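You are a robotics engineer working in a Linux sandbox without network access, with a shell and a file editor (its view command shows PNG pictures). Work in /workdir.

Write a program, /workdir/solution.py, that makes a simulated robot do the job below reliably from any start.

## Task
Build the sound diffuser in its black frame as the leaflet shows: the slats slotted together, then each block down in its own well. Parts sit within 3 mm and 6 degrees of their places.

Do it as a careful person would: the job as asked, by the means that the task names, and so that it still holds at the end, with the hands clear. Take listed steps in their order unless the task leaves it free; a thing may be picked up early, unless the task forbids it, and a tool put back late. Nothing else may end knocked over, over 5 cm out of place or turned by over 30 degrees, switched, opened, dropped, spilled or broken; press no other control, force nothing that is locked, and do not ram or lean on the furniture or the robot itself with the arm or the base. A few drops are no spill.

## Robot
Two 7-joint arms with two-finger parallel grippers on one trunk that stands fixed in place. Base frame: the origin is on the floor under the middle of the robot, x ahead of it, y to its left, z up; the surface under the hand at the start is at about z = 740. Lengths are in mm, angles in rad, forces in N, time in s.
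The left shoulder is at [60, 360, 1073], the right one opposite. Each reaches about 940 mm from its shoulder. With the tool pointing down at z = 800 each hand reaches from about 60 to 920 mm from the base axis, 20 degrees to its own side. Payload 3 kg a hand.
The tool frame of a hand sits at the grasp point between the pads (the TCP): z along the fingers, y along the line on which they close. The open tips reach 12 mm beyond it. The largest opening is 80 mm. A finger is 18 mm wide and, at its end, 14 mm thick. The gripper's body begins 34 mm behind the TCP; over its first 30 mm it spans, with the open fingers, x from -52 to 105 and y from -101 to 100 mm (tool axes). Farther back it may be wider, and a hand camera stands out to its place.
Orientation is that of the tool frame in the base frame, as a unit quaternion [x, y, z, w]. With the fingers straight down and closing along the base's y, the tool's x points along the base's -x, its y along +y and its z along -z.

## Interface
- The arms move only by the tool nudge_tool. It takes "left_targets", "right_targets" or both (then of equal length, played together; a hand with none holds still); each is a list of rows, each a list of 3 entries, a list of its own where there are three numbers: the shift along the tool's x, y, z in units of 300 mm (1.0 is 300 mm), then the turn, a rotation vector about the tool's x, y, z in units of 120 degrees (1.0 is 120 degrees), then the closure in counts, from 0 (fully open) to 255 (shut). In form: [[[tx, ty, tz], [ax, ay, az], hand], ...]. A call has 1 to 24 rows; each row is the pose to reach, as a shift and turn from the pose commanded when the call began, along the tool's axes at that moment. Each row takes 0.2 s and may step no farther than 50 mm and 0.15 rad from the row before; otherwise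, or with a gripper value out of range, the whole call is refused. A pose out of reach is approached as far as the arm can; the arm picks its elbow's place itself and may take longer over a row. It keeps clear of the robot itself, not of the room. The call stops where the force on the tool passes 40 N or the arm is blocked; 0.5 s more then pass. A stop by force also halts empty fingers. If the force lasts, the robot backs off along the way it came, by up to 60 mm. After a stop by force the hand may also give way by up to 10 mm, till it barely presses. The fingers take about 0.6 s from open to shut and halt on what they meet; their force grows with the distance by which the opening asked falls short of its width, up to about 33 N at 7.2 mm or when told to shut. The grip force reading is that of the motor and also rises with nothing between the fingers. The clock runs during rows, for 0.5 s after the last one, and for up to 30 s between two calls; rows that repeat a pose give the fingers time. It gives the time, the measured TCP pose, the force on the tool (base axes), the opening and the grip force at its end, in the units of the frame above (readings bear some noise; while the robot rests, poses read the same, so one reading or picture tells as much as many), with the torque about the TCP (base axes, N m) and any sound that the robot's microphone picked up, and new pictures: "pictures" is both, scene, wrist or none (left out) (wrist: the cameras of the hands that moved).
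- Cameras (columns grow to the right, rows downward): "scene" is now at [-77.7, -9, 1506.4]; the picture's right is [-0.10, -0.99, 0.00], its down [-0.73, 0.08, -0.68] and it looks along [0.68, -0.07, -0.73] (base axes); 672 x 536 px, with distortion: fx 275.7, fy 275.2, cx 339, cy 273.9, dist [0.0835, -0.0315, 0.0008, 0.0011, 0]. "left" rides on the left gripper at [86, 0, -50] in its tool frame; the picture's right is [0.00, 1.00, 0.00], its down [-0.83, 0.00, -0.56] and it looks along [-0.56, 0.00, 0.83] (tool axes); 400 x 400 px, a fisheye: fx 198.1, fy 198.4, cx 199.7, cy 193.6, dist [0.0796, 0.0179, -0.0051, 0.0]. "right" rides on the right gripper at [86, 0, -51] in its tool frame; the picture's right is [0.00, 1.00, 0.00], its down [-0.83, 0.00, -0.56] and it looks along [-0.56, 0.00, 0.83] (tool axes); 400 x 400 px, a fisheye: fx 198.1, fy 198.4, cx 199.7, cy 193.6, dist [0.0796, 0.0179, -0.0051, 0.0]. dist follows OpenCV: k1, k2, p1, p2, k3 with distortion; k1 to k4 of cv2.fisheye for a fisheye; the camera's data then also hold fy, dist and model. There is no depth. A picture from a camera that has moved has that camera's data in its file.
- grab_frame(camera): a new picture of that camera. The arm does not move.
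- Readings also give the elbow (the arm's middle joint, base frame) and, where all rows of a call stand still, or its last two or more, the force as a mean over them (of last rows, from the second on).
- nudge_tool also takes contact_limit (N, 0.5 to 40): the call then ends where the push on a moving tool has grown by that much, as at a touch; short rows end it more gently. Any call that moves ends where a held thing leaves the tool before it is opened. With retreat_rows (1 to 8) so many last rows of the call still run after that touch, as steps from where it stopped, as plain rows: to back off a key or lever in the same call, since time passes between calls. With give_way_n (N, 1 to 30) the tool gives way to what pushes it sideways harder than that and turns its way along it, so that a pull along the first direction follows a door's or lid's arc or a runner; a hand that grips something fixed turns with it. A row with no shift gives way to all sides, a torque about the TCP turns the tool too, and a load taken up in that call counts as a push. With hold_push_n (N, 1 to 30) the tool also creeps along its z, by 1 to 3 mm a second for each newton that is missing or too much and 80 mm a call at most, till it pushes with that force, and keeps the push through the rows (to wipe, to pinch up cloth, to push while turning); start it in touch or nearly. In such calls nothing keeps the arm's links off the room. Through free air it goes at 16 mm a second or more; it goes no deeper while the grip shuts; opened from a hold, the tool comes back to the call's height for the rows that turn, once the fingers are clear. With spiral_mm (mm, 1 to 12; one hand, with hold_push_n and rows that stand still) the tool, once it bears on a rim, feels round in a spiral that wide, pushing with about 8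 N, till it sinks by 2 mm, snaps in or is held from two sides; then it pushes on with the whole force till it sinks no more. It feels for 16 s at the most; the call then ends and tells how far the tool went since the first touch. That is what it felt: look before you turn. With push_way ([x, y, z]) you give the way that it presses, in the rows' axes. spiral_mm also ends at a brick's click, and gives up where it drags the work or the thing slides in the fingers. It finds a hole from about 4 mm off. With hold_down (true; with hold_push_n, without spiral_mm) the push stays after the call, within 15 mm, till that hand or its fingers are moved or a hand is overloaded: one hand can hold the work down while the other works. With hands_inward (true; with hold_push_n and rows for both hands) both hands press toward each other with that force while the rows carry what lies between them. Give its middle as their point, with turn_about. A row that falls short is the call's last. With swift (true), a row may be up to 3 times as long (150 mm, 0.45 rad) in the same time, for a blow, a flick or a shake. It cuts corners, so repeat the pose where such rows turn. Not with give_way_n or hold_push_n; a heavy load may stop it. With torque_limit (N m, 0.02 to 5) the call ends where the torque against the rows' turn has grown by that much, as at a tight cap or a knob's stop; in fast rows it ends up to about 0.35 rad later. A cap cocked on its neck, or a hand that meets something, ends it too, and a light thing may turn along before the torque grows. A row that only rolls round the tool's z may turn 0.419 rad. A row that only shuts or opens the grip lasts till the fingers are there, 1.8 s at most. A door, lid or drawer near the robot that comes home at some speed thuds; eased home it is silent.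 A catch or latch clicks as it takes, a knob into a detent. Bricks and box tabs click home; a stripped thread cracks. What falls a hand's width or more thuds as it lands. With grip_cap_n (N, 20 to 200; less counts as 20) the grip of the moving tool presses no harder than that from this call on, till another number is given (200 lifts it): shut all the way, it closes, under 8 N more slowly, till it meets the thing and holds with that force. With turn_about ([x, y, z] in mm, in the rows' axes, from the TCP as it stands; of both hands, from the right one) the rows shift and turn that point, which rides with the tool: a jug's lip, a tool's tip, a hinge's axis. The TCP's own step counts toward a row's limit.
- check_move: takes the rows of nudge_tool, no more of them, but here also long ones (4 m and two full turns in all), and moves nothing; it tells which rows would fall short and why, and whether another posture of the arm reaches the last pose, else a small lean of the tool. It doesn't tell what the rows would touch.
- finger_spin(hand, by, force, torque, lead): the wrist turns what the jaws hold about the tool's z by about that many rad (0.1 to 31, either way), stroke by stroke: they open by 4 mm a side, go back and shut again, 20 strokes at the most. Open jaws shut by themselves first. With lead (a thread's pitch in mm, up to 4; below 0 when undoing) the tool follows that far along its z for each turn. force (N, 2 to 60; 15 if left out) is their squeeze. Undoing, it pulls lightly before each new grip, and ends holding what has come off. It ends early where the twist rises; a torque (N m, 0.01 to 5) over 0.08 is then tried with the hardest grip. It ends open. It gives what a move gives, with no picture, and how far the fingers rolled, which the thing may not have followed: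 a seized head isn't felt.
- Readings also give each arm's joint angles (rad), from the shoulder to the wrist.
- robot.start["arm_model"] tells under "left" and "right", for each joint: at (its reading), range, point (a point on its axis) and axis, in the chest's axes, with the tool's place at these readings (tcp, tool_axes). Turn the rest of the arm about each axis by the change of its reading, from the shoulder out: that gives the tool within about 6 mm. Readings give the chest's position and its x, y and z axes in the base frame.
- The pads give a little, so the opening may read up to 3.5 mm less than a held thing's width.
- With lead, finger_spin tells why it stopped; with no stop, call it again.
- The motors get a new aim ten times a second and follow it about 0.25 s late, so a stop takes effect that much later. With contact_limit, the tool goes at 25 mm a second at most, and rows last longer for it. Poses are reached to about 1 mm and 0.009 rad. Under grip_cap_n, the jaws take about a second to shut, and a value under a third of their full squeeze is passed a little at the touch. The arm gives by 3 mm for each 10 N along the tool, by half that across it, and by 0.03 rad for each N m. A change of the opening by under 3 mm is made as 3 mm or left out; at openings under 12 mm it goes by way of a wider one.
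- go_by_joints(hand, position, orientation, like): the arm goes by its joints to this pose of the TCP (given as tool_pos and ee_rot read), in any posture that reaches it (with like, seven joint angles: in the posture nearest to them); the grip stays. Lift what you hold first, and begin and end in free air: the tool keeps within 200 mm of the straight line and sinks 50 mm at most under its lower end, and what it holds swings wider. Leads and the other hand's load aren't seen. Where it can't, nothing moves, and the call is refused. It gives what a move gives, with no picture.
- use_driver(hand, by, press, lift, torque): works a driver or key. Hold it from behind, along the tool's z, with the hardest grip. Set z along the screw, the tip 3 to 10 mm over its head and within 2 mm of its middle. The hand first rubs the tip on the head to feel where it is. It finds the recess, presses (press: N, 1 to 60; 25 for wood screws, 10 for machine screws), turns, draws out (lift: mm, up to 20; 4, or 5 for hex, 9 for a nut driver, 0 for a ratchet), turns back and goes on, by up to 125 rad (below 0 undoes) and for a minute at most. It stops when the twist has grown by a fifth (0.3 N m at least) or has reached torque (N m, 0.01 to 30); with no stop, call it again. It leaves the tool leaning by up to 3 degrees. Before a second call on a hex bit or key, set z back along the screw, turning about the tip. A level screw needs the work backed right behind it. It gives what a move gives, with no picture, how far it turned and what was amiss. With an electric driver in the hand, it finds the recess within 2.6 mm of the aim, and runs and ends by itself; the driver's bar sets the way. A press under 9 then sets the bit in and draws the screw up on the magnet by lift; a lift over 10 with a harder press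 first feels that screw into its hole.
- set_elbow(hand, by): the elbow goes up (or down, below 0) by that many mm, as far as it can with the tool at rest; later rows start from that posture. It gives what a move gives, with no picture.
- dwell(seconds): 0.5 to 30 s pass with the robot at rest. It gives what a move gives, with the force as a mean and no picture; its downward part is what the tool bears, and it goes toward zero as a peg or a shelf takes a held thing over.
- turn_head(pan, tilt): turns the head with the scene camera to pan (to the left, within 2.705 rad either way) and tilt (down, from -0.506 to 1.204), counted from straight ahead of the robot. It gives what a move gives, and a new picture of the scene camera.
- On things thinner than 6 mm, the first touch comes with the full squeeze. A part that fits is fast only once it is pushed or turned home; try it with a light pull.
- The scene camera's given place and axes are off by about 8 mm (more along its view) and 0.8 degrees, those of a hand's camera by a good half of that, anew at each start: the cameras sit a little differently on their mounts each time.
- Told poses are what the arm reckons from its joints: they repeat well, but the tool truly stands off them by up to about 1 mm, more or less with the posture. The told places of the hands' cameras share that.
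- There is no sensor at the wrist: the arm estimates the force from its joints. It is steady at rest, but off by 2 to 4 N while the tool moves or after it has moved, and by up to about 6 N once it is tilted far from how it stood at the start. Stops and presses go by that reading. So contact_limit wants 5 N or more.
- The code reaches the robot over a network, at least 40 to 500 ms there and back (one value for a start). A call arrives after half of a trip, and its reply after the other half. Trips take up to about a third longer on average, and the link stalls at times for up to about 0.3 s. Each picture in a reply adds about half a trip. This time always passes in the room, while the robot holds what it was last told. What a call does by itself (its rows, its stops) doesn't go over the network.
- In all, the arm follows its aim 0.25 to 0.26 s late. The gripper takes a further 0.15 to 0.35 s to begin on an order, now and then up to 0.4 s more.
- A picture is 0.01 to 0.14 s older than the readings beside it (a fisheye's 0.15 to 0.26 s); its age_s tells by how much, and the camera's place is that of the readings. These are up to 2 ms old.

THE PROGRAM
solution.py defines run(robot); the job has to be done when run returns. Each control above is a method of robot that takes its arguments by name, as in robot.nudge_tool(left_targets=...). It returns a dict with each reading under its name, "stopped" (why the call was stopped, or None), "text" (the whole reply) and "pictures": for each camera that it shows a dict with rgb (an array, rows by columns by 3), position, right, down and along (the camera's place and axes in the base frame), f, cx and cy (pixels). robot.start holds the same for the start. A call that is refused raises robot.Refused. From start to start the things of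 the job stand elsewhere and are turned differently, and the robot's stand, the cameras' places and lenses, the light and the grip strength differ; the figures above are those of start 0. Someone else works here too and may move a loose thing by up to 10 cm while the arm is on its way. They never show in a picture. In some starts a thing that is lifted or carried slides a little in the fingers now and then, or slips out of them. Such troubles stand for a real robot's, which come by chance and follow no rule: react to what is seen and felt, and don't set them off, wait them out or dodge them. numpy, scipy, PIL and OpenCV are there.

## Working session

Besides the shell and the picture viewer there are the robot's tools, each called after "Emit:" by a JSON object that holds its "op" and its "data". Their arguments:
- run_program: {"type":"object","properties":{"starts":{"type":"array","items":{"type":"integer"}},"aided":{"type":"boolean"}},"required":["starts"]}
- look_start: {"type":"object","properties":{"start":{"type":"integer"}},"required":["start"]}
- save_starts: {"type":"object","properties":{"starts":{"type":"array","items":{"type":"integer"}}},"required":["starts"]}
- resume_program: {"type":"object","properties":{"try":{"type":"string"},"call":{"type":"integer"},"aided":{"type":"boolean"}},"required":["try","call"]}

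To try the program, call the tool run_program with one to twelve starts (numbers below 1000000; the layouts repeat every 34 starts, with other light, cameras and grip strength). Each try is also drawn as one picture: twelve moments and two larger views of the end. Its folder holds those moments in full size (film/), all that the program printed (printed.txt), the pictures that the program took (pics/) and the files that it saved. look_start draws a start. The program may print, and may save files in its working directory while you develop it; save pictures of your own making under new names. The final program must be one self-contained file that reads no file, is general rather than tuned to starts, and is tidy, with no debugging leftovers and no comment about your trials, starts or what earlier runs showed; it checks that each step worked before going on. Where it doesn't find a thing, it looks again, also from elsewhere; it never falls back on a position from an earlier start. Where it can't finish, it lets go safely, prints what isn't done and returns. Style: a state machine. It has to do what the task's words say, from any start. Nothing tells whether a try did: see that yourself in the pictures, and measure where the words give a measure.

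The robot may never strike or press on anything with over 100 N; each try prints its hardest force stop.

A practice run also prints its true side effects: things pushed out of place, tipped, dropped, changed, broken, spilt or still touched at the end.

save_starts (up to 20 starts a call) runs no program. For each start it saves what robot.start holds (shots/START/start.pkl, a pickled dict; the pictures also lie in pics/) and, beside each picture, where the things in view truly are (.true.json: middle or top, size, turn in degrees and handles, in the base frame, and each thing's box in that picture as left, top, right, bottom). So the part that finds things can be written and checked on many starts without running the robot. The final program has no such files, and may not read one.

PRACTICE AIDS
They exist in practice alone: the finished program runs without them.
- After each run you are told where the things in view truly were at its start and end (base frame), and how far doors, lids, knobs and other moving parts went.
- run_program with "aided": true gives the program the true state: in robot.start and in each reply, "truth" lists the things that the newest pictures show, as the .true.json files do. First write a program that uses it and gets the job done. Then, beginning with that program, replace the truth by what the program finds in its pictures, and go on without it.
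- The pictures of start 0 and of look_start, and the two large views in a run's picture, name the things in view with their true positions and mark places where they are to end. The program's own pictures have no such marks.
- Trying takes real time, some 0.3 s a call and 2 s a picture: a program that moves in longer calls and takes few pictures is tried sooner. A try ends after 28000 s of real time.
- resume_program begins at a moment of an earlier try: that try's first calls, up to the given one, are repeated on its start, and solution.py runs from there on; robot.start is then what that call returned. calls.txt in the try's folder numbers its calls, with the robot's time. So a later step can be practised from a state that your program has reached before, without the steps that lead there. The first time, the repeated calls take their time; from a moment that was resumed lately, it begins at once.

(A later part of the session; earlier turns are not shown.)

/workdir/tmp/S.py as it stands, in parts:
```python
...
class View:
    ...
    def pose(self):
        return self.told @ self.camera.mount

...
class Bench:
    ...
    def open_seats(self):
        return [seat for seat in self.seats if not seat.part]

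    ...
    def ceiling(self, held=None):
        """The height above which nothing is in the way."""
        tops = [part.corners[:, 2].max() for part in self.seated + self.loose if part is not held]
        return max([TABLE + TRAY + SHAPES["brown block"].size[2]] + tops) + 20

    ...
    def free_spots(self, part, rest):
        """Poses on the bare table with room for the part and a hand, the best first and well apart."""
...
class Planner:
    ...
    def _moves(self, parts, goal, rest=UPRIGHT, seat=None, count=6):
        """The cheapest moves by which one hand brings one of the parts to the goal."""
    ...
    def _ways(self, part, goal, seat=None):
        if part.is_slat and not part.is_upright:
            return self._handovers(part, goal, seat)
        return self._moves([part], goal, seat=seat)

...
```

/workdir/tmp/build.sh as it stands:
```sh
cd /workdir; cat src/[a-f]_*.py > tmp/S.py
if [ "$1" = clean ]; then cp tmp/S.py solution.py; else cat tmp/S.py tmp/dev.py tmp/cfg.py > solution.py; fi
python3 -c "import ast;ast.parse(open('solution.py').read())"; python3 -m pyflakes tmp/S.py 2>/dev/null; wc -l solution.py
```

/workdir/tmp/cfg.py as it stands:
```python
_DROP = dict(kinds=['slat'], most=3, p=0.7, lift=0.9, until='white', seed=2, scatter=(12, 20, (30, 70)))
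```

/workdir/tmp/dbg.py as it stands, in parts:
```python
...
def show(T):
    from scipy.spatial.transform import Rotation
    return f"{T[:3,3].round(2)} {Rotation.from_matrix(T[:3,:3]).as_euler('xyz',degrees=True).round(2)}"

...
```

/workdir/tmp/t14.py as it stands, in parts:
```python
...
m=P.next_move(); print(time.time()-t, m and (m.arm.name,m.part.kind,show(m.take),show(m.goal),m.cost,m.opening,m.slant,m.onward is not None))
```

```bash
cd /workdir && cat src/d_bench.py
```

```text
# ---------------------------------------------------------------------------------------------
# What is known of the table
# ---------------------------------------------------------------------------------------------

class Bench:
    """The frame with its seats, the leaflet behind it, and the parts that are still loose."""
    FRAME_SEEN, PART_SEEN = 0.45, 0.4           # the least marks at which a fit counts
    NUDGED = (4, 4, 1, 0.003, 0.003, 0.05)      # how far a loose part may be from where it is thought

    def __init__(self):
        self.frame = self.leaflet = None
        self.seats, self.loose = make_seats(), []
        self.holders = []                       # the lugs between which the slats stand at first
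        self.views, self.guesses = [], []       # of the last survey

    @property
    def seated(self):
        return [seat.part for seat in self.seats if seat.part]

    @property
    def bodies(self):
        return [body for body in (self.frame, self.leaflet) if body] + self.seated + self.loose

    @property
    def open_seats(self):
        return [seat for seat in self.seats if not seat.part]

    @property
    def missing(self):
        return Counter(seat.kind for seat in self.open_seats) - Counter(part.kind for part in self.loose)

    def ceiling(self, held=None):
        """The height above which nothing is in the way."""
        tops = [part.corners[:, 2].max() for part in self.seated + self.loose if part is not held]
        return max([TABLE + TRAY + SHAPES["brown block"].size[2]] + tops) + 20

    def set_frame(self, pose):
        self.frame = self.frame or Body("frame", pose)
        self.frame.pose = pose
        for seat in self.seats:
            if seat.part:
                seat.part.pose = pose @ seat.pose

    def track_frame(self, views, play=3.0, reaches=(5, 3, 2)):
        """Fit the frame with all that sits in it, then with the slats alone. Gives the support."""
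        def spreads(mm):
            return [mm, mm, mm / 4, 0.002, 0.002, mm / 300]

        before = level(self.frame.pose, TABLE)
        self.set_frame(before)
        found = support(adjust(views, [self.frame] + self.seated, self.bodies, spreads(play), reaches))
        if found > self.FRAME_SEEN:
            slats = [part for part in self.seated if part.is_slat]
            adjust(views, [self.frame] + slats, self.bodies, spreads(1.0), (2, 2))
        self.set_frame(self.frame.pose if found > self.FRAME_SEEN else before)
        return found

    def find_frame(self, views):
        """Seek the frame anywhere in the views. Its yellow tab tells the way round."""
        best, best_pose = self.FRAME_SEEN, self.frame and self.frame.pose
        plan = Plan(views, views[0].tool[:2, 3], 400, TABLE + RIM)
        for _, x, y, yaw in plan.rectangles("black", *SHAPES["frame"].size[1::-1], count=4):
            ways = [shift(x, y, TABLE) @ turn(z=yaw + side * np.pi / 2) for side in (-1, 1)]
            tab = [(across, along, RIM) for across in (-78, -74, -70) for along in (-15, 0, 15)]
            self.set_frame(max(ways, key=lambda way: 0.02 * way[0, 0] + np.mean(
                [sample(view.shares["yellow"], view.project(carry(way, tab))) for view in views])))
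            found = self.track_frame(views, play=20.0, reaches=(8, 5, 3, 2))
            if found > best:
                best, best_pose = found, self.frame.pose
        if best_pose is not None:
            self.set_frame(level(best_pose, TABLE))
        return best > self.FRAME_SEEN

    def locate_frame(self, views):
        """Find the frame where it was, or else anywhere."""
        views = nearest(views, self.frame)
        return self.track_frame(views) > self.FRAME_SEEN or self.find_frame(views)

    def calibrate(self, views):
        """Find how the views' camera sits on its mount, from what it shows of the frame."""
        camera, roughly, results = views[0].camera, level(self.frame.pose, TABLE), []
        outline = Body("outline", roughly)

        def place(x):
            camera.mount = mount @ step(x[:6])
            outline.pose = pose @ step([*x[6:8], 0, 0, 0, x[8]])
            self.set_frame(outline.pose)

        for offset in itertools.product((0, 5, -5), (0, 5, -5), (0, 10, -10, 20, -20)):
            mount, pose = shift(*offset), roughly
            # The bare outline comes first, as its edges cannot be mixed up, and the small tilt last.
            for body, across, tilt, reaches in ((outline, 0.3, 1e-4, (24, 16, 10)), (outline, 1, 5e-4, (8, 5, 4)),
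                                                (self.frame, 3, 0.007, (3, 3, 2, 2))):
                spreads = [across, across, 7, tilt, tilt, tilt, 15, 15, 0.03]
                found = support(fit(views, [body], [], place, spreads, reaches))
                mount, pose = camera.mount, self.frame.pose
            results.append((found, mount, pose))
            if found > 0.84:
                break
        found, mount, pose = max(results, key=lambda result: result[0])
        place(np.zeros(9))
        return found > 0.72

    def find_leaflet(self, views):
        """The leaflet leans back behind the frame. Its foot is where the table turns white."""
        x, y = np.meshgrid(np.arange(110.0, 420, 3), np.arange(-330.0, 331, 6), indexing="ij")
        points = carry(self.frame.pose, np.stack([x, y, np.zeros_like(x)], -1))
        white = np.mean([sample(view.shares["white"], view.project(points)) for view in views], 0) > 0.4
        rows = np.flatnonzero(white.sum(1) > 25)
        if len(rows):
            middle = y[0, white[rows[0]:rows[0] + 6].any(0)]
            foot = shift(x[rows[0], 0], (middle.min() + middle.max()) / 2)
            self.leaflet = Body("leaflet", self.frame.pose @ foot @ turn(y=28 * DEGREE))

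    # -- parts --

    def examine(self, views, part, spreads, reaches=(5, 3, 2)):
        """Fit a part to the views that show it best. Gives a mark of how well they bear it out."""
        views = nearest(views, part)
        matches = adjust(views, [part], self.bodies, spreads, reaches)
        edges = min(support(matches), crosswise_support(matches) if part.is_slat else 1)
        return edges * min(coverage(views, part, self.bodies)[0] / 0.6, 1)

    def has_gone(self, views, part):
        """Do the views plainly show something else where the part was?"""
        coloured, seen = coverage(views, part, self.bodies)
        return seen > 0.3 and coloured < 0.25

    def seat_error(self, seat, part):
        """How far the part's farthest corner is from its place."""
        corners = carry(self.frame.pose @ seat.pose, part.shape.corners)
        return min(np.linalg.norm(carry(pose, part.shape.corners) - corners, axis=1).max()
                   for pose in part.equal_poses())

    def find_grip(self, views, part, grip):
        """How the held part lies in the fingers: it may have slid down or swung between them."""
        tool, best = views[0].tool, (0.35, grip)
        for slide, swing in ((0, 0), (6, 0), (0, 0.15), (0, -0.15), (6, 0.3), (6, -0.3)):
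            part.pose = shift(z=-slide) @ tool @ turn(y=swing) @ inverse(grip)
            spreads = [3, 1, 3, 0.005, 0.04, 0.005]
            found = support(adjust(views, [part], self.bodies, spreads, (10, 6, 3, 2, 2), tool))
            if found > best[0]:
                best = found + 0.03, inverse(part.pose) @ tool
            if found > 0.65:
                break
        part.pose = tool @ inverse(best[1])
        return best[1]

    def sits(self, seat, part):
        """A well leaves no room for more than a fit's own error: a part that has caught stands far higher."""
        return part.kind == seat.kind and self.seat_error(seat, part) < 6

    def confirm(self, views, seat):
        """Do the views show the seat's part in its place? If not, the seat counts as open again."""
        part, mark = seat.part, self.examine(views, seat.part, [1, 1, 2, 0.01, 0.01, 0.01])
        if mark > 0.3 and self.sits(seat, part):
            self.occupy(seat, part)
        else:
            seat.part = None
        return seat.part is not None

    def occupy(self, seat, part):
        seat.part, part.pose = part, self.frame.pose @ seat.pose
        self.loose = [other for other in self.loose if other is not part]

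    def _guesses(self, kind, anyhow):
        """Where parts of this kind may be: upright on the table, or anyhow and on anything."""
        middle, guesses = self.frame.pose[:2, 3], []
        places = [(middle + (-20, side * 300), 400, (0, TRAY)) for side in (-1, 1)]
        if anyhow:
            places += [(middle + (0, side * 300), 250, floors) for side in (-1, 1) for floors in ((10,), (RIM,))]
            places += [(middle, 220, floors) for floors in ((FLOOR,), (RIM,), (46,), (63,), (83,), (103,))]
        for (centre, radius, floors), rest in itertools.product(places, [UPRIGHT] + [lying(kind)] * anyhow):
            length, width, height = extent(kind, rest)
            plan = Plan(self.views, centre, radius, TABLE + np.mean(floors) + height)
            found = plan.rectangles(SHAPES[kind].colour, length, width, self.missing[kind] + 3)
            flips = (0, np.pi) if kind.endswith("slat") and anyhow else (0,)        # the slots' side
            guesses += [Body(kind, shift(x, y, TABLE + floor + height / 2) @ turn(z=yaw) @ rest @ turn(x=flip))
                        for _, x, y, yaw in found for floor in floors for flip in flips]
        if anyhow:
            guesses += [Body(kind, self.frame.pose @ seat.pose) for seat in self.open_seats if seat.kind == kind]
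        return guesses

    def _settle(self, part, may_lean):
        """Fit and mark a guess: as level, or, if that is plainly better, as leaning or a slot farther on."""
        def try_freely(pose):
            rival = Body(part.kind, pose)
            mark = self.examine(self.views, rival, [6, 6, 6, 0.15, 0.15, 0.1], (7, 5, 3, 2, 2)) - 0.05
            if mark > part.mark:
                part.pose, part.mark = rival.pose, mark

        guess = part.pose
        self.examine(self.views, part, [5, 5, 0.1, 0.001, 0.001, 0.1], (5, 3))
        part.mark = self.examine(self.views, part, [2, 2, 1, 0.002, 0.002, 0.02], (2, 2))
        if may_lean and part.mark < 0.75:
            try_freely(guess)
        if may_lean and part.is_slat and 0.45 < part.mark < 0.75:
            for pose in [part.pose @ shift(along) for along in (-PITCH, PITCH)]:
                try_freely(pose)

    def _is_new(self, part):
        """Is such a part missing, is there room for it, and is it more than a known one's outline?"""
        eye = nearest(self.views, part)[0].pose[:3, 3]
        beyond = 2 * carry(part.pose, part.shape.corners / 2) - eye
        known = [(inverse(other.pose), other.shape.hull) for other in self.seated + self.loose
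                 if other.shape.colour == part.shape.colour]
        return (self.missing[part.kind] > 0
                and gaps(part.solids, np.concatenate([other.solids for other in self.bodies])).min() > -3
                and not any(crosses(carry(back, eye), carry(back, beyond), hull, 2.0).all() for back, hull in known))

    def _accept(self, guesses, least, may_lean):
        """Take over the guesses whose mark is high enough, the best first. Gives the others."""
        guesses = [part for part in guesses if self.missing[part.kind]]
        for part in guesses:
            self._settle(part, may_lean)
        for part in sorted(guesses, key=lambda part: -part.mark):
            if part.mark > least and self._is_new(part):
                self.loose.append(part)
        for seat, part in itertools.product(self.open_seats, self.loose):
            if self.sits(seat, part):
                self.occupy(seat, part)
        return [part for part in guesses if part.mark > 0.3 and self._is_new(part)]

    def find_parts(self, anyhow):
        """Keep the parts that are still there, and seek the others, tall ones first as they hide others.

        Only parts that plainly stand upright are taken over. The rest remain guesses.
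        """
        self.loose = [part for part in self.loose if self.examine(self.views, part, self.NUDGED) > 0.55]
        kinds = sorted(self.missing, key=lambda kind: (-SHAPES[kind].size[2], -SHAPES[kind].size[0]))
        guesses = {kind: self._guesses(kind, anyhow) for kind in kinds}
        for least, kind in itertools.product([1] if anyhow else [0.75, 0.68, 0.62], kinds):
            guesses[kind] = self._accept(guesses[kind], least, anyhow)
        self.guesses = sorted((part for kind in kinds for part in guesses[kind]), key=lambda part: -part.mark)

    def judge_guess(self):
        """Decide on the first guess and its rivals at the same spot, now that there are close views."""
        rivals = [part for part in self.guesses if part.kind == self.guesses[0].kind
                  and np.linalg.norm((part.pose - self.guesses[0].pose)[:2, 3]) < 25]
        self._accept(rivals, 0.58, may_lean=True)
        self.guesses = [part for part in self.guesses if part not in rivals and self._is_new(part)]

    def free_spots(self, part, rest):
        """Poses on the bare table with room for the part and a hand, the best first and well apart."""
        length, width, height = extent(part.kind, rest)
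        plan = Plan(self.views, self.frame.pose[:2, 3] - (200, 0), 620, TABLE)
        wood, window = plan.share("wood"), (int(90 / plan.CELL), int((length + 60) / plan.CELL))
        others = np.concatenate([body.solids for body in self.bodies if body is not part])
        spots, chosen = [], []
        for yaw in (0,) if length == width else (0, np.pi / 2):
            bare = cv2.blur(wood, window[::-1] if yaw else window, borderType=cv2.BORDER_CONSTANT)
            for row, column in itertools.product(range(0, len(bare), 25), repeat=2):
                x, y = plan.middle + (np.array([row, column]) - plan.half) * plan.CELL
                if bare[row, column] > 0.85 and 370 < x < self.frame.pose[0, 3] + 100:
                    pose = shift(x, y, TABLE + height / 2) @ turn(z=yaw) @ rest
                    room = gaps(solids(pose, part.shape.hull), others).min()
                    if room > 40:
                        spots.append((min(room, 130) - 0.1 * distance(pose, part.pose)
                                      - 0.1 * distance(pose, self.frame.pose), pose))
        for _, pose in sorted(spots, key=lambda spot: -spot[0]):
            if all(distance(pose, other) + 100 * angle(pose, other) > 70 for other in chosen):
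                chosen.append(pose)
        return chosen
```

```bash
cd /workdir && cat src/e_plan.py
```

```text
# ---------------------------------------------------------------------------------------------
# Planning
# ---------------------------------------------------------------------------------------------

@dataclass(eq=False)
class Move:
    """A part's way from start to goal in one hand. grip is the tool's pose in the part's axes."""
    cost: float
    arm: Arm
    part: Body
    grip: np.ndarray
    start: np.ndarray
    opening: float
    blockers: list
    goal: np.ndarray = None
    seat: Seat = None
    onward: "Move" = None           # the other hand takes the part over at the goal
    slant: float = 0.0              # the jaws meet the part askew, rolled by this angle

    @property
    def width(self):
        return gripped_width(self.part, self.grip)

    @property
    def take(self):
        return rolled(self.part, self.start, self.slant) @ self.grip

    @property
    def put(self):
        return self.goal @ self.grip


def rolled(part, pose, slant):
    """The part's pose after it has rolled about its length on whatever it rests on."""
    after = pose @ (turn(x=slant) if part.is_slat else turn(z=slant))
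    lowest = [carry(one, part.shape.corners)[:, 2].min() for one in (pose, after)]
    return shift(z=lowest[0] - lowest[1]) @ after


def lean(pose):
    """By how much a slat is rolled from standing upright or, once it has fallen, from lying flat."""
    roll = np.arctan2(pose[2, 1], pose[2, 2])
    return roll if pose[2, 2] > 0.7 else roll - np.copysign(np.pi / 2, roll)


def is_propped(part, pose):
    """Has a slat fallen without coming to lie flat? Then closing jaws may stand it up, either edge on top."""
    return part.is_slat and pose[2, 2] <= 0.7 and abs(lean(pose)) > 10 * DEGREE


def slants(part, pose):
    """A lying block may be taken askew, for more reach, and a leaning slat with level jaws."""
    if not part.is_slat:
        return [0] if part.is_upright else np.radians([0, -10, 10, -20, 20])
    return [0, -lean(pose)] if abs(lean(pose)) > 2 * DEGREE else [0]


def gripped_width(part, grip):
    return float(np.round(np.abs(grip[:3, 1]) @ part.shape.size))


def grips(kind, rest):
    """The ways to hold an upright or lying part from above, each with its cost."""
    length, width, height = extent(kind, rest)
    if kind.endswith("slat"):
        depths = (15, 9) if rest is UPRIGHT else (height - 0.5,)
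        offsets = [x for x in (0, -PITCH, PITCH, -2 * PITCH, 2 * PITCH) if abs(x) < length / 2 - 20]
    else:
        depths, offsets = (22, 14), (0, -6, 6) if rest is UPRIGHT else (0, -length / 3, length / 3)
    tilts = range(-45, 46, 5) if height > 10 else range(-15, 16, 5)
    for quarter, depth, offset, degrees in itertools.product(range(0, 4, 1 if length == width else 2),
                                                             depths, offsets, tilts):
        tilt = degrees * DEGREE
        tip = 12 * np.cos(tilt) + 9 * abs(np.sin(tilt))
        cost = abs(degrees) / 10 + 12 * abs(offset) / length + (depths[0] - depth) * (0.8 if width < 10 else 0.06)
        yield cost, (inverse(rest) @ turn(z=quarter * np.pi / 2) @ shift(offset, 0, height / 2 - depth + tip)
                     @ turn(y=tilt) @ DOWN)


def entry_height(part):
    """How high over its seat a part first meets the frame or the slats."""
    return RIM - FLOOR if part.kind == "long slat" else SLAT_HEIGHT


def way_in(part, grip):
    """The rows, in the seat's axes, by which a part gets between the walls that then guide it.

    A slat has next to no play. So the end under the camera dips into its notch first, a little short
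    of the notch's back, and slides up to it; then the other end comes down. All the while the slat
    weaves from side to side, so that an end that bears on the rim drops in.
    """
    hover = entry_height(part) + 4
    if not part.is_slat:
        return [shift(z=hover - sunk) for sunk in range(0, 13, 2)]
    length, side = part.shape.size[0], np.sign(grip[0, 0])
    corner = shift(side * length / 2, 0, -SLAT_HEIGHT / 2)
    stations = np.array([(-2, hover, 15), (-2, 9, 15), (1, 9, 15), (1, 9, 0), (0, 7, 0)])
    rows = [row for a, b in itertools.pairwise(stations) for row in np.linspace(a, b, int(1.2 * abs(b - a).max()) + 2)]
    return [corner @ shift(side * outward, 1.4 * np.sin(k), height) @ turn(y=side * rise / length) @ inverse(corner)
            for k, (outward, height, rise) in enumerate(rows)]


def hand(tool, opening):
    return solids(tool, hand_boxes(opening))


def is_from_above(tool):
    """Do the fingers point more down than sideways, and close about level?"""
    return tool[2, 2] < -0.5 and abs(tool[2, 1]) < 0.45


def lowest_points(rows):
    """The height of the lowest corner of each solid."""
    return rows[:, 0, 2] - (np.abs(rows[:, 1:4, 2]) * rows[:, 4]).sum(1)


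def raised(tool, ceiling, part=None, grip=None):
    """The tool pose, lifted till the hand and the part in it are above the ceiling."""
    lowest = lowest_points(hand(tool, 80)).min()
    if part:
        lowest = min(lowest, carry(tool @ inverse(grip), part.shape.corners)[:, 2].min())
    return shift(z=max(ceiling - lowest, 0)) @ tool


class Planner:
    """Chooses part, arm and grip so that the arm reaches both ends and the hand touches nothing."""
    MARGINS = np.repeat([2.5, 2.0, 7.0], [2, 4, 7])     # for the hand's boxes
    DETOUR = 12.0                                       # the cost of moving a part one more time
    RELEASE = 10.0                                      # the fingers open by that much to let go

    def __init__(self, bench, arms, is_feasible):
        self.bench, self.arms, self.is_feasible = bench, arms, is_feasible
        self.ceiling = None
        self.failed = []                                # tool poses at which a grasp has gone wrong
        self.staying = set()                            # loose parts that the present search may not move
        self.brushed = []                               # and those that a finger may push out of its way

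    def _in_the_way(self, part, pose, grip, opening, ignored=()):
        """The loose parts that hinder a hand with the part at this pose; None if a fixed thing does."""
        boxes = hand(pose @ grip, opening)
        if part.is_slat and abs(pose[2, 2]) < 0.7:
            boxes[:2, 0, 2] += 3.5          # the finger tips may touch what a flat slat lies on
        if lowest_points(boxes[6:]).min() < TABLE + 16 or gaps(boxes[6:], solids(pose, part.shape.hull)).min() < 4:
            return None
        way_up = np.concatenate([solids(shift(z=height) @ pose, part.shape.hull) for height in (8, 30, 60)])
        blockers = []
        for body in self.bench.bodies + self.bench.holders:
            if body is not part and body not in ignored and distance(body.pose, pose) < 450:
                other, loose = body.solids, body in self.bench.loose
                if (gaps(boxes, other).min(1) < self.MARGINS).any() or (loose and gaps(way_up, other).min() < -2):
                    if not loose or body in self.staying:
                        return None
                    blockers.append(body)
        return blockers

    def _strain(self, arm, part, pose, grip):
        """The cost of reaching the part at this pose, and the place above it."""
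        spare = arm.spare_reach(pose @ grip)
        if spare > 0:
            spare = min(spare, arm.spare_reach(raised(pose @ grip, self.ceiling, part, grip)))
        return max(40 - spare, 0) / 12 + 3 * max(10 - spare, 0) if spare > 0 else np.inf

    def _landings(self, part, goal, rest):
        """Cost, arm, grip and blockers of the ways to put the part at the goal, the cheapest first."""
        ways = [(cost + self._strain(arm, part, goal, grip), arm, grip)
                for cost, grip in grips(part.kind, rest) for arm in self.arms]
        for cost, arm, grip in sorted(ways, key=lambda way: way[0]):
            if cost < np.inf:
                blockers = self._in_the_way(part, goal, grip, gripped_width(part, grip) + self.RELEASE)
                if blockers is not None:
                    yield cost, arm, grip, blockers

    def _lifts(self, arm, part, grip):
        """The ways to take the part up with this grip, as moves without a goal."""
        for start, slant in [(start, slant) for start in part.equal_poses() for slant in slants(part, start)]:
            pose = rolled(part, start, slant)
            if not is_from_above(pose @ grip):
                continue
            cost = self._strain(arm, part, pose, grip) + distance(pose, arm.home) / 1000 + 20 * abs(slant)
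            cost += 5 * sum(distance(pose @ grip, tool) < 5 for tool in self.failed)
            for extra, room in ((0, 20), (1, 11), (3, 8)) if cost < np.inf else ():
                opening = gripped_width(part, inverse(start) @ pose @ grip) + room
                if lowest_points(hand(pose @ grip, opening)).min() < part.corners[:, 2].min() - 1.5:
                    continue
                blockers = self._in_the_way(part, pose, grip, opening, self.brushed)
                if blockers is not None:
                    yield Move(cost + extra, arm, part, grip, start, opening, blockers, slant=slant)
                    if not blockers:
                        break

    def _completed(self, lift, cost, blockers, **ending):
        blockers = list(dict.fromkeys(lift.blockers + blockers))
        cost += lift.cost + self.DETOUR * len(blockers)
        cost += lift.arm.winding(lift.take, ending["goal"] @ lift.grip) / 4
        return replace(lift, cost=cost, blockers=blockers, **ending)

    def _moves(self, parts, goal, rest=UPRIGHT, seat=None, count=6):
        """The cheapest moves by which one hand brings one of the parts to the goal."""
        found = []
        for cost, arm, grip, blockers in self._landings(parts[0], goal, rest):
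            if len(found) == count and cost > found[-1].cost:
                break
            found += [self._completed(lift, cost, blockers, goal=goal, seat=seat)
                      for part in parts for lift in self._lifts(arm, part, grip)]
            found = sorted(found, key=lambda move: move.cost)[:count]
        return found

    def _handovers(self, part, goal, seat=None, count=6):
        """The cheapest ways to take a flat slat by its edges and pass it, aslant, to the other hand."""
        if is_propped(part, part.pose):
            return []
        landings, found = list(itertools.islice(self._landings(part, goal, UPRIGHT), 60)), []
        for (cost, grip), giver in itertools.product(grips(part.kind, lying(part.kind)), self.arms):
            aslant = shift(620, 0, self.ceiling + 90) @ turn(x=giver.side * np.pi / 4)
            meeting = min(Body(part.kind, aslant).equal_poses(), key=lambda pose: (pose @ grip)[2, 2])
            for lift in self._lifts(giver, part, grip) if giver.spare_reach(meeting @ grip) > 10 else ():
                for (more, taker, other_grip, blockers), start in itertools.product(
                        landings, Body(part.kind, meeting).equal_poses()):
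                    tool = start @ other_grip
                    if (taker is not giver and taker.spare_reach(tool) > 10
                            and gaps(hand(tool, 30), hand(meeting @ grip, 50)).min() > 15):
                        onward = Move(more, taker, part, other_grip, start, 30, [], goal, seat)
                        found.append(self._completed(lift, cost + more, blockers, goal=meeting, onward=onward))
                        break
        return sorted(found, key=lambda move: move.cost)[:count]

    def _first_step(self, search, *arguments):
        """What to do first for the cheapest feasible move of a search: the move, or clearing its way."""
        for move in search(*arguments):
            if move.blockers:
                self.staying |= {move.part, move.blockers[0]}
                return self._put_aside(move.blockers[0]) or self._first_step(search, *arguments)
            if self.is_feasible(move):
                return move
        return None

    def _ways(self, part, goal, seat=None):
        if part.is_slat and not part.is_upright:
            return self._handovers(part, goal, seat)
        return self._moves([part], goal, seat=seat)

    def _put_aside(self, part, toward=None):
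        """A move to a free spot, upright if it can be, from where the part can go on toward a pose."""
        for rest in [UPRIGHT] * (part.is_upright or not part.is_slat) + [lying(part.kind)] * (not part.is_upright):
            for spot in self.bench.free_spots(part, rest)[:15]:
                if toward is not None and (rest is UPRIGHT or part.is_slat):
                    before, part.pose = part.pose, spot
                    further = self._ways(part, toward)
                    part.pose = before
                    if not further or further[0].cost > self.DETOUR:
                        continue
                first = self._first_step(self._moves, [part], spot, rest)
                if first:
                    return first
        return None

    def resting_place(self, move):
        """Where the hand can put down what it holds: on a free spot, or else where it came from."""
        for rest in (UPRIGHT, lying(move.part.kind)):
            for spot in self.bench.free_spots(move.part, rest):
                for pose in Body(move.part.kind, spot).equal_poses():
                    tool = pose @ move.grip
                    if (is_from_above(tool) and move.arm.spare_reach(tool) > 10
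                            and self._in_the_way(move.part, pose, move.grip, move.width + self.RELEASE) == []):
                        return pose
        return move.start

    def next_move(self):
        """The next move in the leaflet's present step, or None."""
        leaning = [part for part in self.bench.loose if part.is_slat and abs(lean(part.pose)) > 5 * DEGREE]
        return self._search([]) or (self._search(leaning) if leaning else None)

    def _search(self, brushed):
        self.ceiling, self.staying, self.brushed = self.bench.ceiling(), set(), brushed
        seats = [seat for seat in self.bench.open_seats if seat.kind == self.bench.open_seats[0].kind]
        parts = [part for part in self.bench.loose if part.kind == seats[0].kind]
        standing = [part for part in parts if part.is_upright]
        fallen = [part for part in parts if not part.is_upright]
        for seat in seats:
            goal = self.bench.frame.pose @ seat.pose
            first = standing and self._first_step(self._moves, standing, goal, UPRIGHT, seat)
            for part in fallen + standing:
                if part.is_slat and part in fallen:
                    first = first or self._first_step(self._handovers, part, goal, seat)
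                first = first or self._put_aside(part, toward=goal)
            if first:
                return first
        return None
```

```bash
cd /workdir && echo "_DROP = dict(kinds=['block'], most=3, p=0.35, lift=0.6, until=None, seed=3, scatter=(12, 15, (20, 70)))" > tmp/cfg.py && sh tmp/build.sh && cat tmp/brief.py tmp/trb.py
```

```text
1827 solution.py
import sys,re
for d in sys.argv[1:]:
    out=[];cur=''
    for l in open(d+'/log.txt'):
        l=l.rstrip()
        if l.startswith('=='):
            m=re.match(r'== (\w+) (.*?) from (\[.*?\])(\[.*?\]) to (\[.*?\])(\[.*?\]) grip (\[.*?\])(\[.*?\])',l)
            g=[float(x) for x in m[8][1:-1].split()]; p=[float(x) for x in m[7][1:-1].split()]
            out.append(cur); cur=f"{call} {m[1][0].upper()} {m[2].replace('column','c').replace('row','r').replace(' block','').replace(', ',' ')} l{g[1]:.0f} y{g[2]:.0f}"+(f" o{abs(p[0])+abs(p[1]):.0f}" if abs(p[0])+abs(p[1])>1 else '')+':'
        elif l.startswith('#'): call=l.split()[0]; st=l.split()[-1]; cur+=' SURVEY' if st=='SURVEY' else ' INSPECT' if st=='INSPECT' else ''
        elif l.startswith('   examine'): cur+=' e'+re.search(r' (\d\.\d+) moved',l)[1][1:]
        elif l.startswith('   grip'):
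            v=[float(x) for x in re.findall(r'-?\d+\.\d*',l)]; cur+=f' g{v[0]:.2f}'.replace('0.','.')+(f'({v[1]:.0f},{v[3]:.0f},{v[5]:.0f}deg)' if max(abs(v[1]),abs(v[3]),abs(v[5]))>2.5 else '')
        elif l.startswith('   frame'): cur+=' f'+l.split()[1][1:]
        elif l.startswith('   end at'): cur+=' end'+re.sub(r' +',' ',re.search(r'\[.*?\]',l)[0])
        elif l.startswith('!!!'): cur+=' \n   '+call+' '+l[:150]
        elif l.startswith('      missing'): cur+=' miss'+l[14:].replace(' block','').replace("'",'')
        elif l.startswith('   judged'): cur+=' J'+l.split()[1]+('+'+re.sub(r' +',' ',l.split("['")[1].split("']")[0]) if "']" in l else '-')
        elif l.startswith('   DROP'): cur+=' DROP'+l[24:]
        elif l.startswith('   width') and float(l.split()[1])>8 and 'slat' in cur: cur+=' w'+l.split()[1]
        elif l.startswith('   check'): cur+=' chk'
        elif l.startswith('REFUSED'): cur+=' '+l[:200]
    out.append(cur); print(d); print('\n'.join(out))
# log context before each trouble: trb.py [-n lines] run...
import sys,glob,pickle,re
a=sys.argv[1:]; n=4
if a[0].startswith('-'): n=int(a.pop(0)[1:])
for r in a:
  for d in sorted(glob.glob('runs/'+r)):
    L=open(d+'/log.txt').read().split('\n'); print('#####',d)
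    for i,l in enumerate(L):
        if l.startswith('!!!'):
            last=[x for x in L[:i] if x.startswith('==')][-1:]
            for x in last+L[max(i-n,0):i+1]: print(re.sub(r' +',' ',x)[:210].replace('-0. ','0 ').replace('0. ','0 '))
            print()
```

Emit:
{"op": "run_program", "data": {"starts": [62,63,64]}}

```text
start 62: the program ran to its end; ended at 4595 s after 1099 calls; force stops 0; side effects: none; picture: runs/017_start62/film.png
truly, at the start (base frame, mm): long slat middle [684.0, 305.0, 758.0], turned -90.0 degrees; long slat middle [720.0, 305.0, 758.0], turned -90.0 degrees; short slat middle [540.0, 305.0, 758.0], turned -90.0 degrees; short slat middle [576.0, 305.0, 758.0], turned -90.0 degrees; short slat middle [612.0, 305.0, 758.0], turned -90.0 degrees; short slat middle [648.0, 305.0, 758.0], turned -90.0 degrees; white wooden block middle [555.0, -325.0, 766.0], turned -90.0 degrees; white wooden block middle [418.0, -175.0, 762.0], turned -171.0 degrees; white wooden block middle [488.0, -165.0, 762.0], turned 112.0 degrees; white wooden block middle [625.0, -325.0, 766.0], turned -90.0 degrees; orange wooden block middle [625.0, -255.0, 776.0], turned -90.0 degrees; orange wooden block middle [625.0, -185.0, 776.0], turned -90.0 degrees; orange wooden block middle [695.0, -325.0, 776.0], turned -90.0 degrees; orange wooden block middle [695.0, -255.0, 776.0], turned -90.0 degrees; green wooden block middle [695.0, -185.0, 786.0], turned -90.0 degrees; green wooden block middle [765.0, -325.0, 786.0], turned -90.0 degrees
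truly, at the end (base frame, mm): long slat middle [632.0, 10.0, 772.0], turned -90.0 degrees; long slat middle [587.0, 10.0, 772.0], turned -90.0 degrees; short slat middle [610.0, 77.0, 772.0], turned -180.0 degrees; short slat middle [610.0, 32.0, 772.0], turned 0.0 degrees; short slat middle [610.0, -12.0, 772.0], turned 0.0 degrees; short slat middle [610.0, -57.0, 772.0], turned -180.0 degrees; white wooden block middle [654.0, 55.0, 780.0], turned -90.0 degrees; white wooden block middle [609.0, -79.0, 780.0], turned -180.0 degrees; white wooden block middle [565.0, 100.0, 780.0], turned 90.0 degrees; white wooden block middle [391.0, -91.0, 759.0], turned -5.0 degrees; orange wooden block middle [625.0, -255.0, 776.0], turned -90.0 degrees; orange wooden block middle [625.0, -185.0, 776.0], turned -90.0 degrees; orange wooden block middle [695.0, -325.0, 776.0], turned -90.0 degrees; orange wooden block middle [695.0, -255.0, 776.0], turned -90.0 degrees; green wooden block middle [695.0, -185.0, 786.0], turned -90.0 degrees; green wooden block middle [765.0, -325.0, 786.0], turned -90.0 degrees
Trouble: the part has slipped from the fingers.
Trouble: the fingers have missed the white block.
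Trouble: the part has slipped from the fingers.
solution.py:1381: UserWarning: Gimbal lock detected. Setting third angle to zero since it is not possible to uniquely determine all angles.
  state = getattr(self, state.name.lower())()
Trouble: the part has slipped from the fingers.
Not done: white block, row 3, column 3; orange block, row 1, column 4; orange block, row 2, column 1; orange block, row 3, column 2; orange block, row 3, column 5; green block, row 1, column 1; green block, row 1, column 5; green block, row 2, column 4; brown block, row 1, column 3; brown block, row 2, column 2; brown block, row 3, column 4.

start 63: the program ran to its end; ended at 1285 s after 499 calls; force stops 0; side effects: none; picture: runs/017_start63/film.png
truly, at the start (base frame, mm): long slat middle [734.0, 205.0, 758.0], turned -90.0 degrees; long slat middle [770.0, 205.0, 758.0], turned -90.0 degrees; short slat middle [590.0, 205.0, 758.0], turned -90.0 degrees; short slat middle [626.0, 205.0, 758.0], turned -90.0 degrees; short slat middle [662.0, 205.0, 758.0], turned -90.0 degrees; short slat middle [698.0, 205.0, 758.0], turned -90.0 degrees; white wooden block middle [603.0, -452.0, 766.0], turned -88.0 degrees; white wooden block middle [463.0, -269.0, 762.0], turned -113.0 degrees; white wooden block middle [524.0, -358.0, 762.0], turned -143.0 degrees; white wooden block middle [673.0, -450.0, 766.0], turned -88.0 degrees; orange wooden block middle [671.0, -380.0, 776.0], turned -88.0 degrees; orange wooden block middle [669.0, -310.0, 776.0], turned -88.0 degrees; orange wooden block middle [743.0, -448.0, 776.0], turned -88.0 degrees; orange wooden block middle [741.0, -378.0, 776.0], turned -88.0 degrees; green wooden block middle [739.0, -308.0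, 786.0], turned -88.0 degrees; green wooden block middle [813.0, -446.0, 786.0], turned -88.0 degrees
truly, at the end (base frame, mm): long slat middle [683.0, -90.0, 772.0], turned -90.0 degrees; short slat middle [661.0, -23.0, 772.0], turned 0.0 degrees; short slat middle [661.0, -68.0, 772.0], turned -180.0 degrees; short slat middle [660.0, -113.0, 772.0], turned 180.0 degrees; short slat middle [660.0, -158.0, 772.0], turned 0.0 degrees; white wooden block middle [661.0, -180.0, 780.0], turned -90.0 degrees; white wooden block middle [706.0, -44.0, 780.0], turned -90.0 degrees; white wooden block middle [615.0, 0.0, 780.0], turned -180.0 degrees; white wooden block middle [615.0, -91.0, 780.0], turned -90.0 degrees; orange wooden block middle [705.0, -136.0, 790.0], turned -90.0 degrees; orange wooden block middle [660.0, 0.0, 790.0], turned -90.0 degrees; orange wooden block middle [615.0, -45.0, 790.0], turned -90.0 degrees; orange wooden block middle [616.0, -180.0, 790.0], turned -90.0 degrees; green wooden block middle [705.0, 0.0, 800.0], turned -90.0 degrees; green wooden block middle [661.0, -136.0, 800.0], turned -90.0 degrees; green wooden block middle [706.0, -180.0, 800.0], turned -90.0 degrees
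Trouble: the part has slipped from the fingers.
Trouble: the part has slipped from the fingers.
Trouble: the part has slipped from the fingers.
The diffuser is built.

start 64: the program ran to its end; ended at 1167 s after 448 calls; force stops 0; side effects: none; picture: runs/017_start64/film.png
truly, at the start (base frame, mm): long slat middle [684.0, 355.0, 758.0], turned -90.0 degrees; long slat middle [720.0, 355.0, 758.0], turned -90.0 degrees; short slat middle [540.0, 355.0, 758.0], turned -90.0 degrees; short slat middle [576.0, 355.0, 758.0], turned -90.0 degrees; short slat middle [612.0, 355.0, 758.0], turned -90.0 degrees; short slat middle [648.0, 355.0, 758.0], turned -90.0 degrees; white wooden block middle [555.0, -275.0, 766.0], turned -90.0 degrees; white wooden block middle [437.0, -208.0, 762.0], turned -36.0 degrees; white wooden block middle [465.0, -138.0, 762.0], turned -170.0 degrees; white wooden block middle [625.0, -275.0, 766.0], turned -90.0 degrees; orange wooden block middle [625.0, -205.0, 776.0], turned -90.0 degrees; orange wooden block middle [625.0, -135.0, 776.0], turned -90.0 degrees; orange wooden block middle [695.0, -275.0, 776.0], turned -90.0 degrees; orange wooden block middle [695.0, -205.0, 776.0], turned -90.0 degrees; green wooden block middle [695.0, -135.0, 786.0], turned -90.0 degrees; green wooden block middle [765.0, -275.0, 786.0], turned -90.0 degrees
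truly, at the end (base frame, mm): long slat middle [633.0, 61.0, 772.0], turned -90.0 degrees; long slat middle [588.0, 61.0, 772.0], turned -90.0 degrees; short slat middle [610.0, 128.0, 772.0], turned 0.0 degrees; short slat middle [610.0, 84.0, 772.0], turned -180.0 degrees; short slat middle [610.0, 38.0, 772.0], turned 0.0 degrees; short slat middle [610.0, -6.0, 772.0], turned -180.0 degrees; white wooden block middle [656.0, 106.0, 780.0], turned -90.0 degrees; white wooden block middle [610.0, -30.0, 780.0], turned 0.0 degrees; white wooden block middle [565.0, 61.0, 780.0], turned 180.0 degrees; white wooden block middle [565.0, 150.0, 780.0], turned -90.0 degrees; orange wooden block middle [656.0, 16.0, 790.0], turned -90.0 degrees; orange wooden block middle [610.0, 151.0, 790.0], turned -90.0 degrees; orange wooden block middle [565.0, 106.0, 790.0], turned -90.0 degrees; orange wooden block middle [565.0, -29.0, 790.0], turned -90.0 degrees; green wooden block middle [656.0, 151.0, 800.0], turned -90.0 degrees; green wooden block middle [656.0, -29.0, 800.0], turned -90.0 degrees
Trouble: the part has slipped from the fingers.
Trouble: the part has slipped from the fingers.
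solution.py:1381: UserWarning: Gimbal lock detected. Setting third angle to zero since it is not possible to uniquely determine all angles.
  state = getattr(self, state.name.lower())()
Trouble: the part has slipped from the fingers.
The diffuser is built.
```

```bash
cd /workdir && python3 tmp/brief.py runs/017_start62 | grep -v "end\[.*e\.[0-9]*$" | cut -c1-220 | head -60; python3 tmp/brief.py runs/017_start62 | wc -l; python3 tmp/brief.py runs/017_start6[34] | grep -v "end\[.*e\.[0-9]*$" | cut -c1-260
```

```text
runs/017_start62
 f.92 f.34 SURVEY f.81 miss{}
#19 L aside brn l-0 y180: e.83 DROP [783.9, 298.1, 886.7] 
   #25 !!! TROUBLE the part has slipped from the fingers SURVEY f.82 miss{brown: 1} J0.93+brown block [785.7 278.8 794.8][-0.1 -0.1 0.2] 0.93
#42 L aside brn l-0 y-90: e.88 g.91 e.91
#160 R white r 1 c 2 l-0 y0: e.87 
   #165 !!! TROUBLE the fingers have missed the white block SURVEY f.83 miss{white: 1} J0.91+white block [ 572.6 -229. 764.5][ 0. -0. -0.6] 0.91
#231 R white r 3 c 3 l-0 y0: e.84 DROP [598.1, -176.5, 911.9] 
   #236 !!! TROUBLE the part has slipped from the fingers SURVEY f.81 miss{white: 1} J0.94+white block [ 524.6 -134.8 766. ][104.6 68.3 -88.6] 0.94
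#252 R aside white l-90 y0 o17: e.9 g.82(0,-4,0deg) e.66
#264 R aside white l-90 y0 o9: e.65 DROP [395.8, -82.6, 816.9] 
   #269 !!! TROUBLE the part has slipped from the fingers SURVEY f.82 miss{white: 1} J0.9+white block [338.5 -83.9 756.9][-113.8 90. -23.2] 0.90
#287 R aside white l-90 y0 o9: e.76 g.83 e.79
#299 R aside white l-90 y0 o9: e.65 g.82 e.59
#311 R aside white l-90 y0 o9: e.77 g.80 e.67
#323 R aside white l-90 y0 o9: e.85 g.79 e.67
#336 R aside white l-90 y0 o9: e.68 g.83 e.59
#348 R aside white l-90 y0 o9: e.67 g.83 e.61
#361 R aside white l-90 y0 o9: e.64 g.79 e.59
#373 R aside white l-90 y0 o9: e.67 g.80 e.78
#386 R aside white l-90 y0 o9: e.67 g.82 e.66
#398 R aside white l-90 y0 o9: e.63 g.83 e.63
#411 R aside white l-90 y0 o9: e.67 g.79 e.65
#424 R aside white l-90 y0 o9: e.74 g.81 e.69
#437 R aside white l-90 y0 o9: e.67 g.78 e.84
#449 R aside white l-90 y0 o9: e.63 g.80 e.73
#461 R aside white l-90 y0 o9: e.73 g.82 e.59
#473 R aside white l-90 y0 o9: e.63 g.81 e.58
#486 R aside white l-90 y0 o9: e.73 g.82 e.62
#499 R aside white l-90 y0 o9: e.67 g.83 e.61
#512 R aside white l-90 y0 o9: e.86 g.83 e.59
#524 R aside white l-90 y0 o9: e.78 g.80 e.62
#537 R aside white l-90 y0 o9: e.66 g.79 e.85
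#550 R aside white l-90 y0 o9: e.81 g.83 e.82
#563 R aside white l-90 y0 o9: e.81 g.82 e.84
#575 R aside white l-90 y0 o9: e.79 g.82 e.62
#587 R aside white l-90 y0 o9: e.86 g.81 e.85
#599 R aside white l-90 y0 o9: e.85 g.83 e.76
#611 R aside white l-90 y0 o9: e.84 g.77 e.71
#623 R aside white l-90 y0 o9: e.67 g.82 e.68
#635 R aside white l-90 y0 o9: e.68 g.79 e.81
#648 R aside white l-90 y0 o9: e.7 g.80 e.64
#660 R aside white l-90 y0 o9: e.67 g.80 e.69
#672 R aside white l-90 y0 o9: e.79 g.81 e.64
#684 R aside white l-90 y0 o9: e.66 g.80 e.59
#697 R aside white l-90 y0 o9: e.69 g.80 e.64
#710 R aside white l-90 y0 o9: e.67 g.81 e.62
#723 R aside white l-90 y0 o9: e.68 g.82 e.64
#735 R aside white l-90 y0 o9: e.66 g.83 e.65
#748 R aside white l-90 y0 o9: e.82 g.83 e.85
#760 R aside white l-90 y0 o9: e.77 g.83 e.82
#772 R aside white l-90 y0 o9: e.85 g.82 e.84
#784 R aside white l-90 y0 o9: e.74 g.82 e.63
#796 R aside white l-90 y0 o9: e.65 g.82 e.63
#809 R aside white l-90 y0 o9: e.67 g.79 e.79
#822 R aside white l-90 y0 o9: e.87 g.83 e.84
#834 R aside white l-90 y0 o9: e.83 g.83 e.81
#846 R aside white l-90 y0 o9: e.78 g.82 e.66
#858 R aside white l-90 y0 o9: e.87 g.83 e.77
#870 R aside white l-90 y0 o9: e.83 g.81 e.63
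86
runs/017_start63
 f.84 SURVEY f.76 miss{short slat: 2} J0.68+short slat [590.9 205.1 757.6][-0. -0. 89.8] 0.70 J0.68+short slat [626.9 205.4 757.6][-0. 0. 89.7] 0.68
#25 L aside brn l-10 y0: e.93 DROP [842.2, 201.8, 891.8] 
   #30 !!! TROUBLE the part has slipped from the fingers SURVEY f.73 miss{brown: 1} J0.87+brown block [841.8 222.7 794.7][ 0. -0.3 1.9] 0.88
#47 L aside brn l-10 y0: e.93 DROP [844.8, 227.8, 874.9] 
   #52 !!! TROUBLE the part has slipped from the fingers SURVEY f.77 miss{brown: 1} J0.87+brown block [844.6 218.6 794.8][ 0.1 -0.1 1. ] 0.88
#69 L aside brn l-10 y0: e.93 g.90 e.93
#209 R white r 1 c 2 l-0 y0: e.87 DROP [687.5, -119.2, 912.0] 
   #217 !!! TROUBLE the part has slipped from the fingers SURVEY f.79 miss{white: 1} J0.93+white block [ 679.5 -163.4 806.8][ 0.2 -0.8 3.6] 0.93
#251 R aside white l-0 y180: e.88 g.82 e.63
#363 R aside green l-0 y0: e.92 g.89 e.92
runs/017_start64
 f.92 SURVEY f.78 miss{}
#20 L aside brn l-0 y0: e.93 g.88 e.93
#163 R white r 2 c 5 l-0 y0: e.81 DROP [467.2, -135.6, 825.7] 
   #169 !!! TROUBLE the part has slipped from the fingers SURVEY f.83 miss{white: 1} J0.92+white block [ 479.7 -171.9 756.9][-111.4 88.5 -8.3] 0.94
#202 R white r 3 c 1 l-0 y0: e.88 DROP [615.6, -271.3, 807.4] 
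   #207 !!! TROUBLE the part has slipped from the fingers SURVEY f.78 miss{white: 1} J0.92+white block [ 613.5 -272.4 764.8][ 0.3 -1.2 -0.1] 0.94
#239 R aside white l90 y0 o9: e.85 DROP [490.9, -176.3, 825.1] 
   #244 !!! TROUBLE the part has slipped from the fingers SURVEY f.82 miss{white: 1} J0.9+white block [ 492.1 -223.4 760.8][0. 0. 2.7] 0.90
```

```bash
cd /workdir && grep "^==" runs/017_start62/log.txt | sed -n 12,18p | tr -s ' ' | cut -c1-250; cat tmp/t14.py; cat tmp/t20.py
```

```text
== right white block, row 3, column 1 from [ 487.9 -165.1 760.8][-0. -0. 21.5] to [565.1 99.9 779.3][-0.1 -0.1 -0.2] grip [ 0. 0. 20.5][ 0. -0. 0.] cost 1.0 open 58 slant 0
== right white block, row 3, column 3 from [ 624.4 -325.3 764.6][-0. -0. 0.1] to [564.6 9.6 779.4][ 0. -0. -0.2] grip [ 0. 0. 20.5][ 0. -0. 0.] cost 3.8 open 46 slant 0
== right aside white block from [ 524.6 -134.8 766. ][104.6 68.3 -88.6] to [390.9 -89.6 759. ][-90. 90. 0.] grip [-17. 0. 15.][ 0. -90. 0.] cost 8.7 open 64 slant -10
== right aside white block from [389.9 -90.1 758.4][-168.3 90. -78.2] to [390.9 -89.6 759. ][-90. 90. 0.] grip [-9. 0. 0.][ 0. -90. 0.] cost 0.4 open 58 slant 0
== right aside white block from [338.5 -83.9 756.9][-113.8 90. -23.2] to [390.7 -89.9 759. ][-90. 90. 0.] grip [-9. 0. 0.][ 0. -90. 0.] cost 0.4 open 58 slant 0
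== right aside white block from [390.5 -92. 758.3][177.9 90. -91.7] to [390.7 -89.9 759. ][-90. 90. 0.] grip [-9. 0. 0.][ 0. -90. 0.] cost 0.4 open 58 slant 0
== right aside white block from [390. -91.8 758.6][ 3. 90. 93.1] to [390.7 -89.9 759. ][-90. 90. 0.] grip [-9. 0. 0.][ 0. -90. 0.] cost 0.4 open 58 slant 0
# re-plan offline from the last snapshot of a run
import sys; sys.path.insert(0,'/workdir/tmp')
from dbg import *
import S
run=glob.glob('runs/'+sys.argv[1])[0]; call=int(sys.argv[2])
sn=[s for s in snaps(run) if s['what'] in('parts','judge') and s['call']<=call][-1]; b,V,_=restore(S,run,sn); b.views=V
if sn['what']=='judge': b.guesses=[S.Body(k,p) for k,p in sn['extra']]; b.judge_guess()
else: b.find_parts(True)
class Rob: Refused=KeyError
r=Rob(); r.start=pickle.load(open(run+'/calls.pkl','rb'))[0]
arms=[S.Arm(r,'left'),S.Arm(r,'right')]; P=S.Planner(b,arms,lambda m:True); t=time.time()
print([(p.kind,show(p.pose)) for p in b.loose if p.kind==b.open_seats[0].kind])
m=P.next_move(); print(time.time()-t, m and (m.arm.name,m.part.kind,show(m.take),show(m.goal),m.cost,m.opening,m.slant,m.onward is not None))
import sys; sys.argv=['',sys.argv[1],sys.argv[2]]
src=open('/workdir/tmp/t14.py').read().split('m=P.next_move')[0]; exec(src)
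b.holders=[S.Body('holder',p) for k,p in [s for s in snaps(run) if s['what']=='examine'][0]['loose'] if 'slat' in k]
P.ceiling=b.ceiling()
part=[p for p in b.loose if p.kind==b.open_seats[0].kind][0]
print([(p.kind,p.pose[:3,3].round()) for p in b.loose if 'brown' in p.kind])
rest=S.UPRIGHT if part.is_upright else S.lying(part.kind)
L=[l for c,g in S.grips(part.kind,rest) for a in arms for l in P._lifts(a,part,g)]
print(len(L))
for l in sorted(L,key=lambda l:l.cost+12*len(l.blockers))[:6]: print(l.arm.name,show(l.take),round(l.cost,1),l.opening,[(p.kind,p.pose[:2,3].round()) for p in l.blockers])
for c,g in S.grips(part.kind,rest):
    for st in part.equal_poses():
        T=st@g
        if S.is_from_above(T) and arms[0].spare_reach(T)>-15 and abs(S.rotation_vector(T@S.DOWN)[2]+1.57)<1: print(show(T),round(arms[0].spare_reach(T)),round(arms[0].spare_reach(S.raised(T,P.ceiling,part,g))),P._in_the_way(part,st,g,36) is not None)
```

```bash
cd /workdir && cat > tmp/t22.py <<'E'
import sys; sys.argv=['',sys.argv[1],sys.argv[2]]
src=open('/workdir/tmp/t14.py').read().split('m=P.next_move')[0]; exec(src)
P.ceiling=b.ceiling()
part=[p for p in b.loose if p.kind==b.open_seats[0].kind][0]
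goal=b.frame.pose@b.open_seats[0].pose
print('goal',show(goal))
for spot in b.free_spots(part,S.UPRIGHT)[:15]:
    before,part.pose=part.pose,spot
    f=P._ways(part,goal); part.pose=before
    ms=P._moves([part],spot,S.UPRIGHT)
    print(spot[:2,3].round(), f and (f[0].arm.name,round(f[0].cost,1)), [(m.arm.name,round(m.cost,1),len(m.blockers)) for m in ms[:2]])
E
python3 tmp/t22.py 017_start62 286; grep -c check runs/017_start62/log.txt
```

```text
[]
0Traceback (most recent call last):
  File "/workdir/tmp/t22.py", line 4, in <module>
    part=[p for p in b.loose if p.kind==b.open_seats[0].kind][0]
         ~~~~~~~~~~~~~~~~~~~~~~~~~~~~~~~~~~~~~~~~~~~~~~~~~~~~^^^
IndexError: list index out of range
```

```bash
cd /workdir && grep -n "^#28[0-9]\|^#27[0-9]" runs/017_start62/log.txt | head -20; python3 tmp/t22.py 017_start62 287
```

```text
379:#271 t830 RECOVER
380:#273 t833 SURVEY
396:#283 t865 LOOK_CLOSER
400:#287 t889 LOOK_CLOSER
401:#287 t889 PLAN
404:#288 t889 APPROACH
406:#289 t918 GRASP
[('white block', '[338.57 -83.88 756.83] [-114.58   89.98  -24.01]')]
goal [564.82   9.43 780.06] [-0.03 -0.07 -0.19]
[391. -50.] ('right', np.float64(0.9)) []
[ 391. -130.] ('right', np.float64(0.9)) []
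[ 391. -210.] ('right', np.float64(0.8)) []
[ 431. -290.] ('right', np.float64(0.8)) []
[ 431. -370.] ('right', np.float64(0.7)) []
[471. 310.] ('left', np.float64(0.8)) []
[391. 310.] ('left', np.float64(0.8)) []
[ 471. -450.] ('right', np.float64(0.7)) []
[ 391. -450.] ('right', np.float64(0.7)) []
[471. 390.] ('left', np.float64(0.8)) []
[391. 390.] ('left', np.float64(0.7)) []
[ 471. -210.] ('right', np.float64(0.8)) []
[ 551. -490.] ('right', np.float64(0.8)) []
[ 471. -530.] ('right', np.float64(0.8)) []
[ 391. -530.] ('right', np.float64(0.8)) []
```

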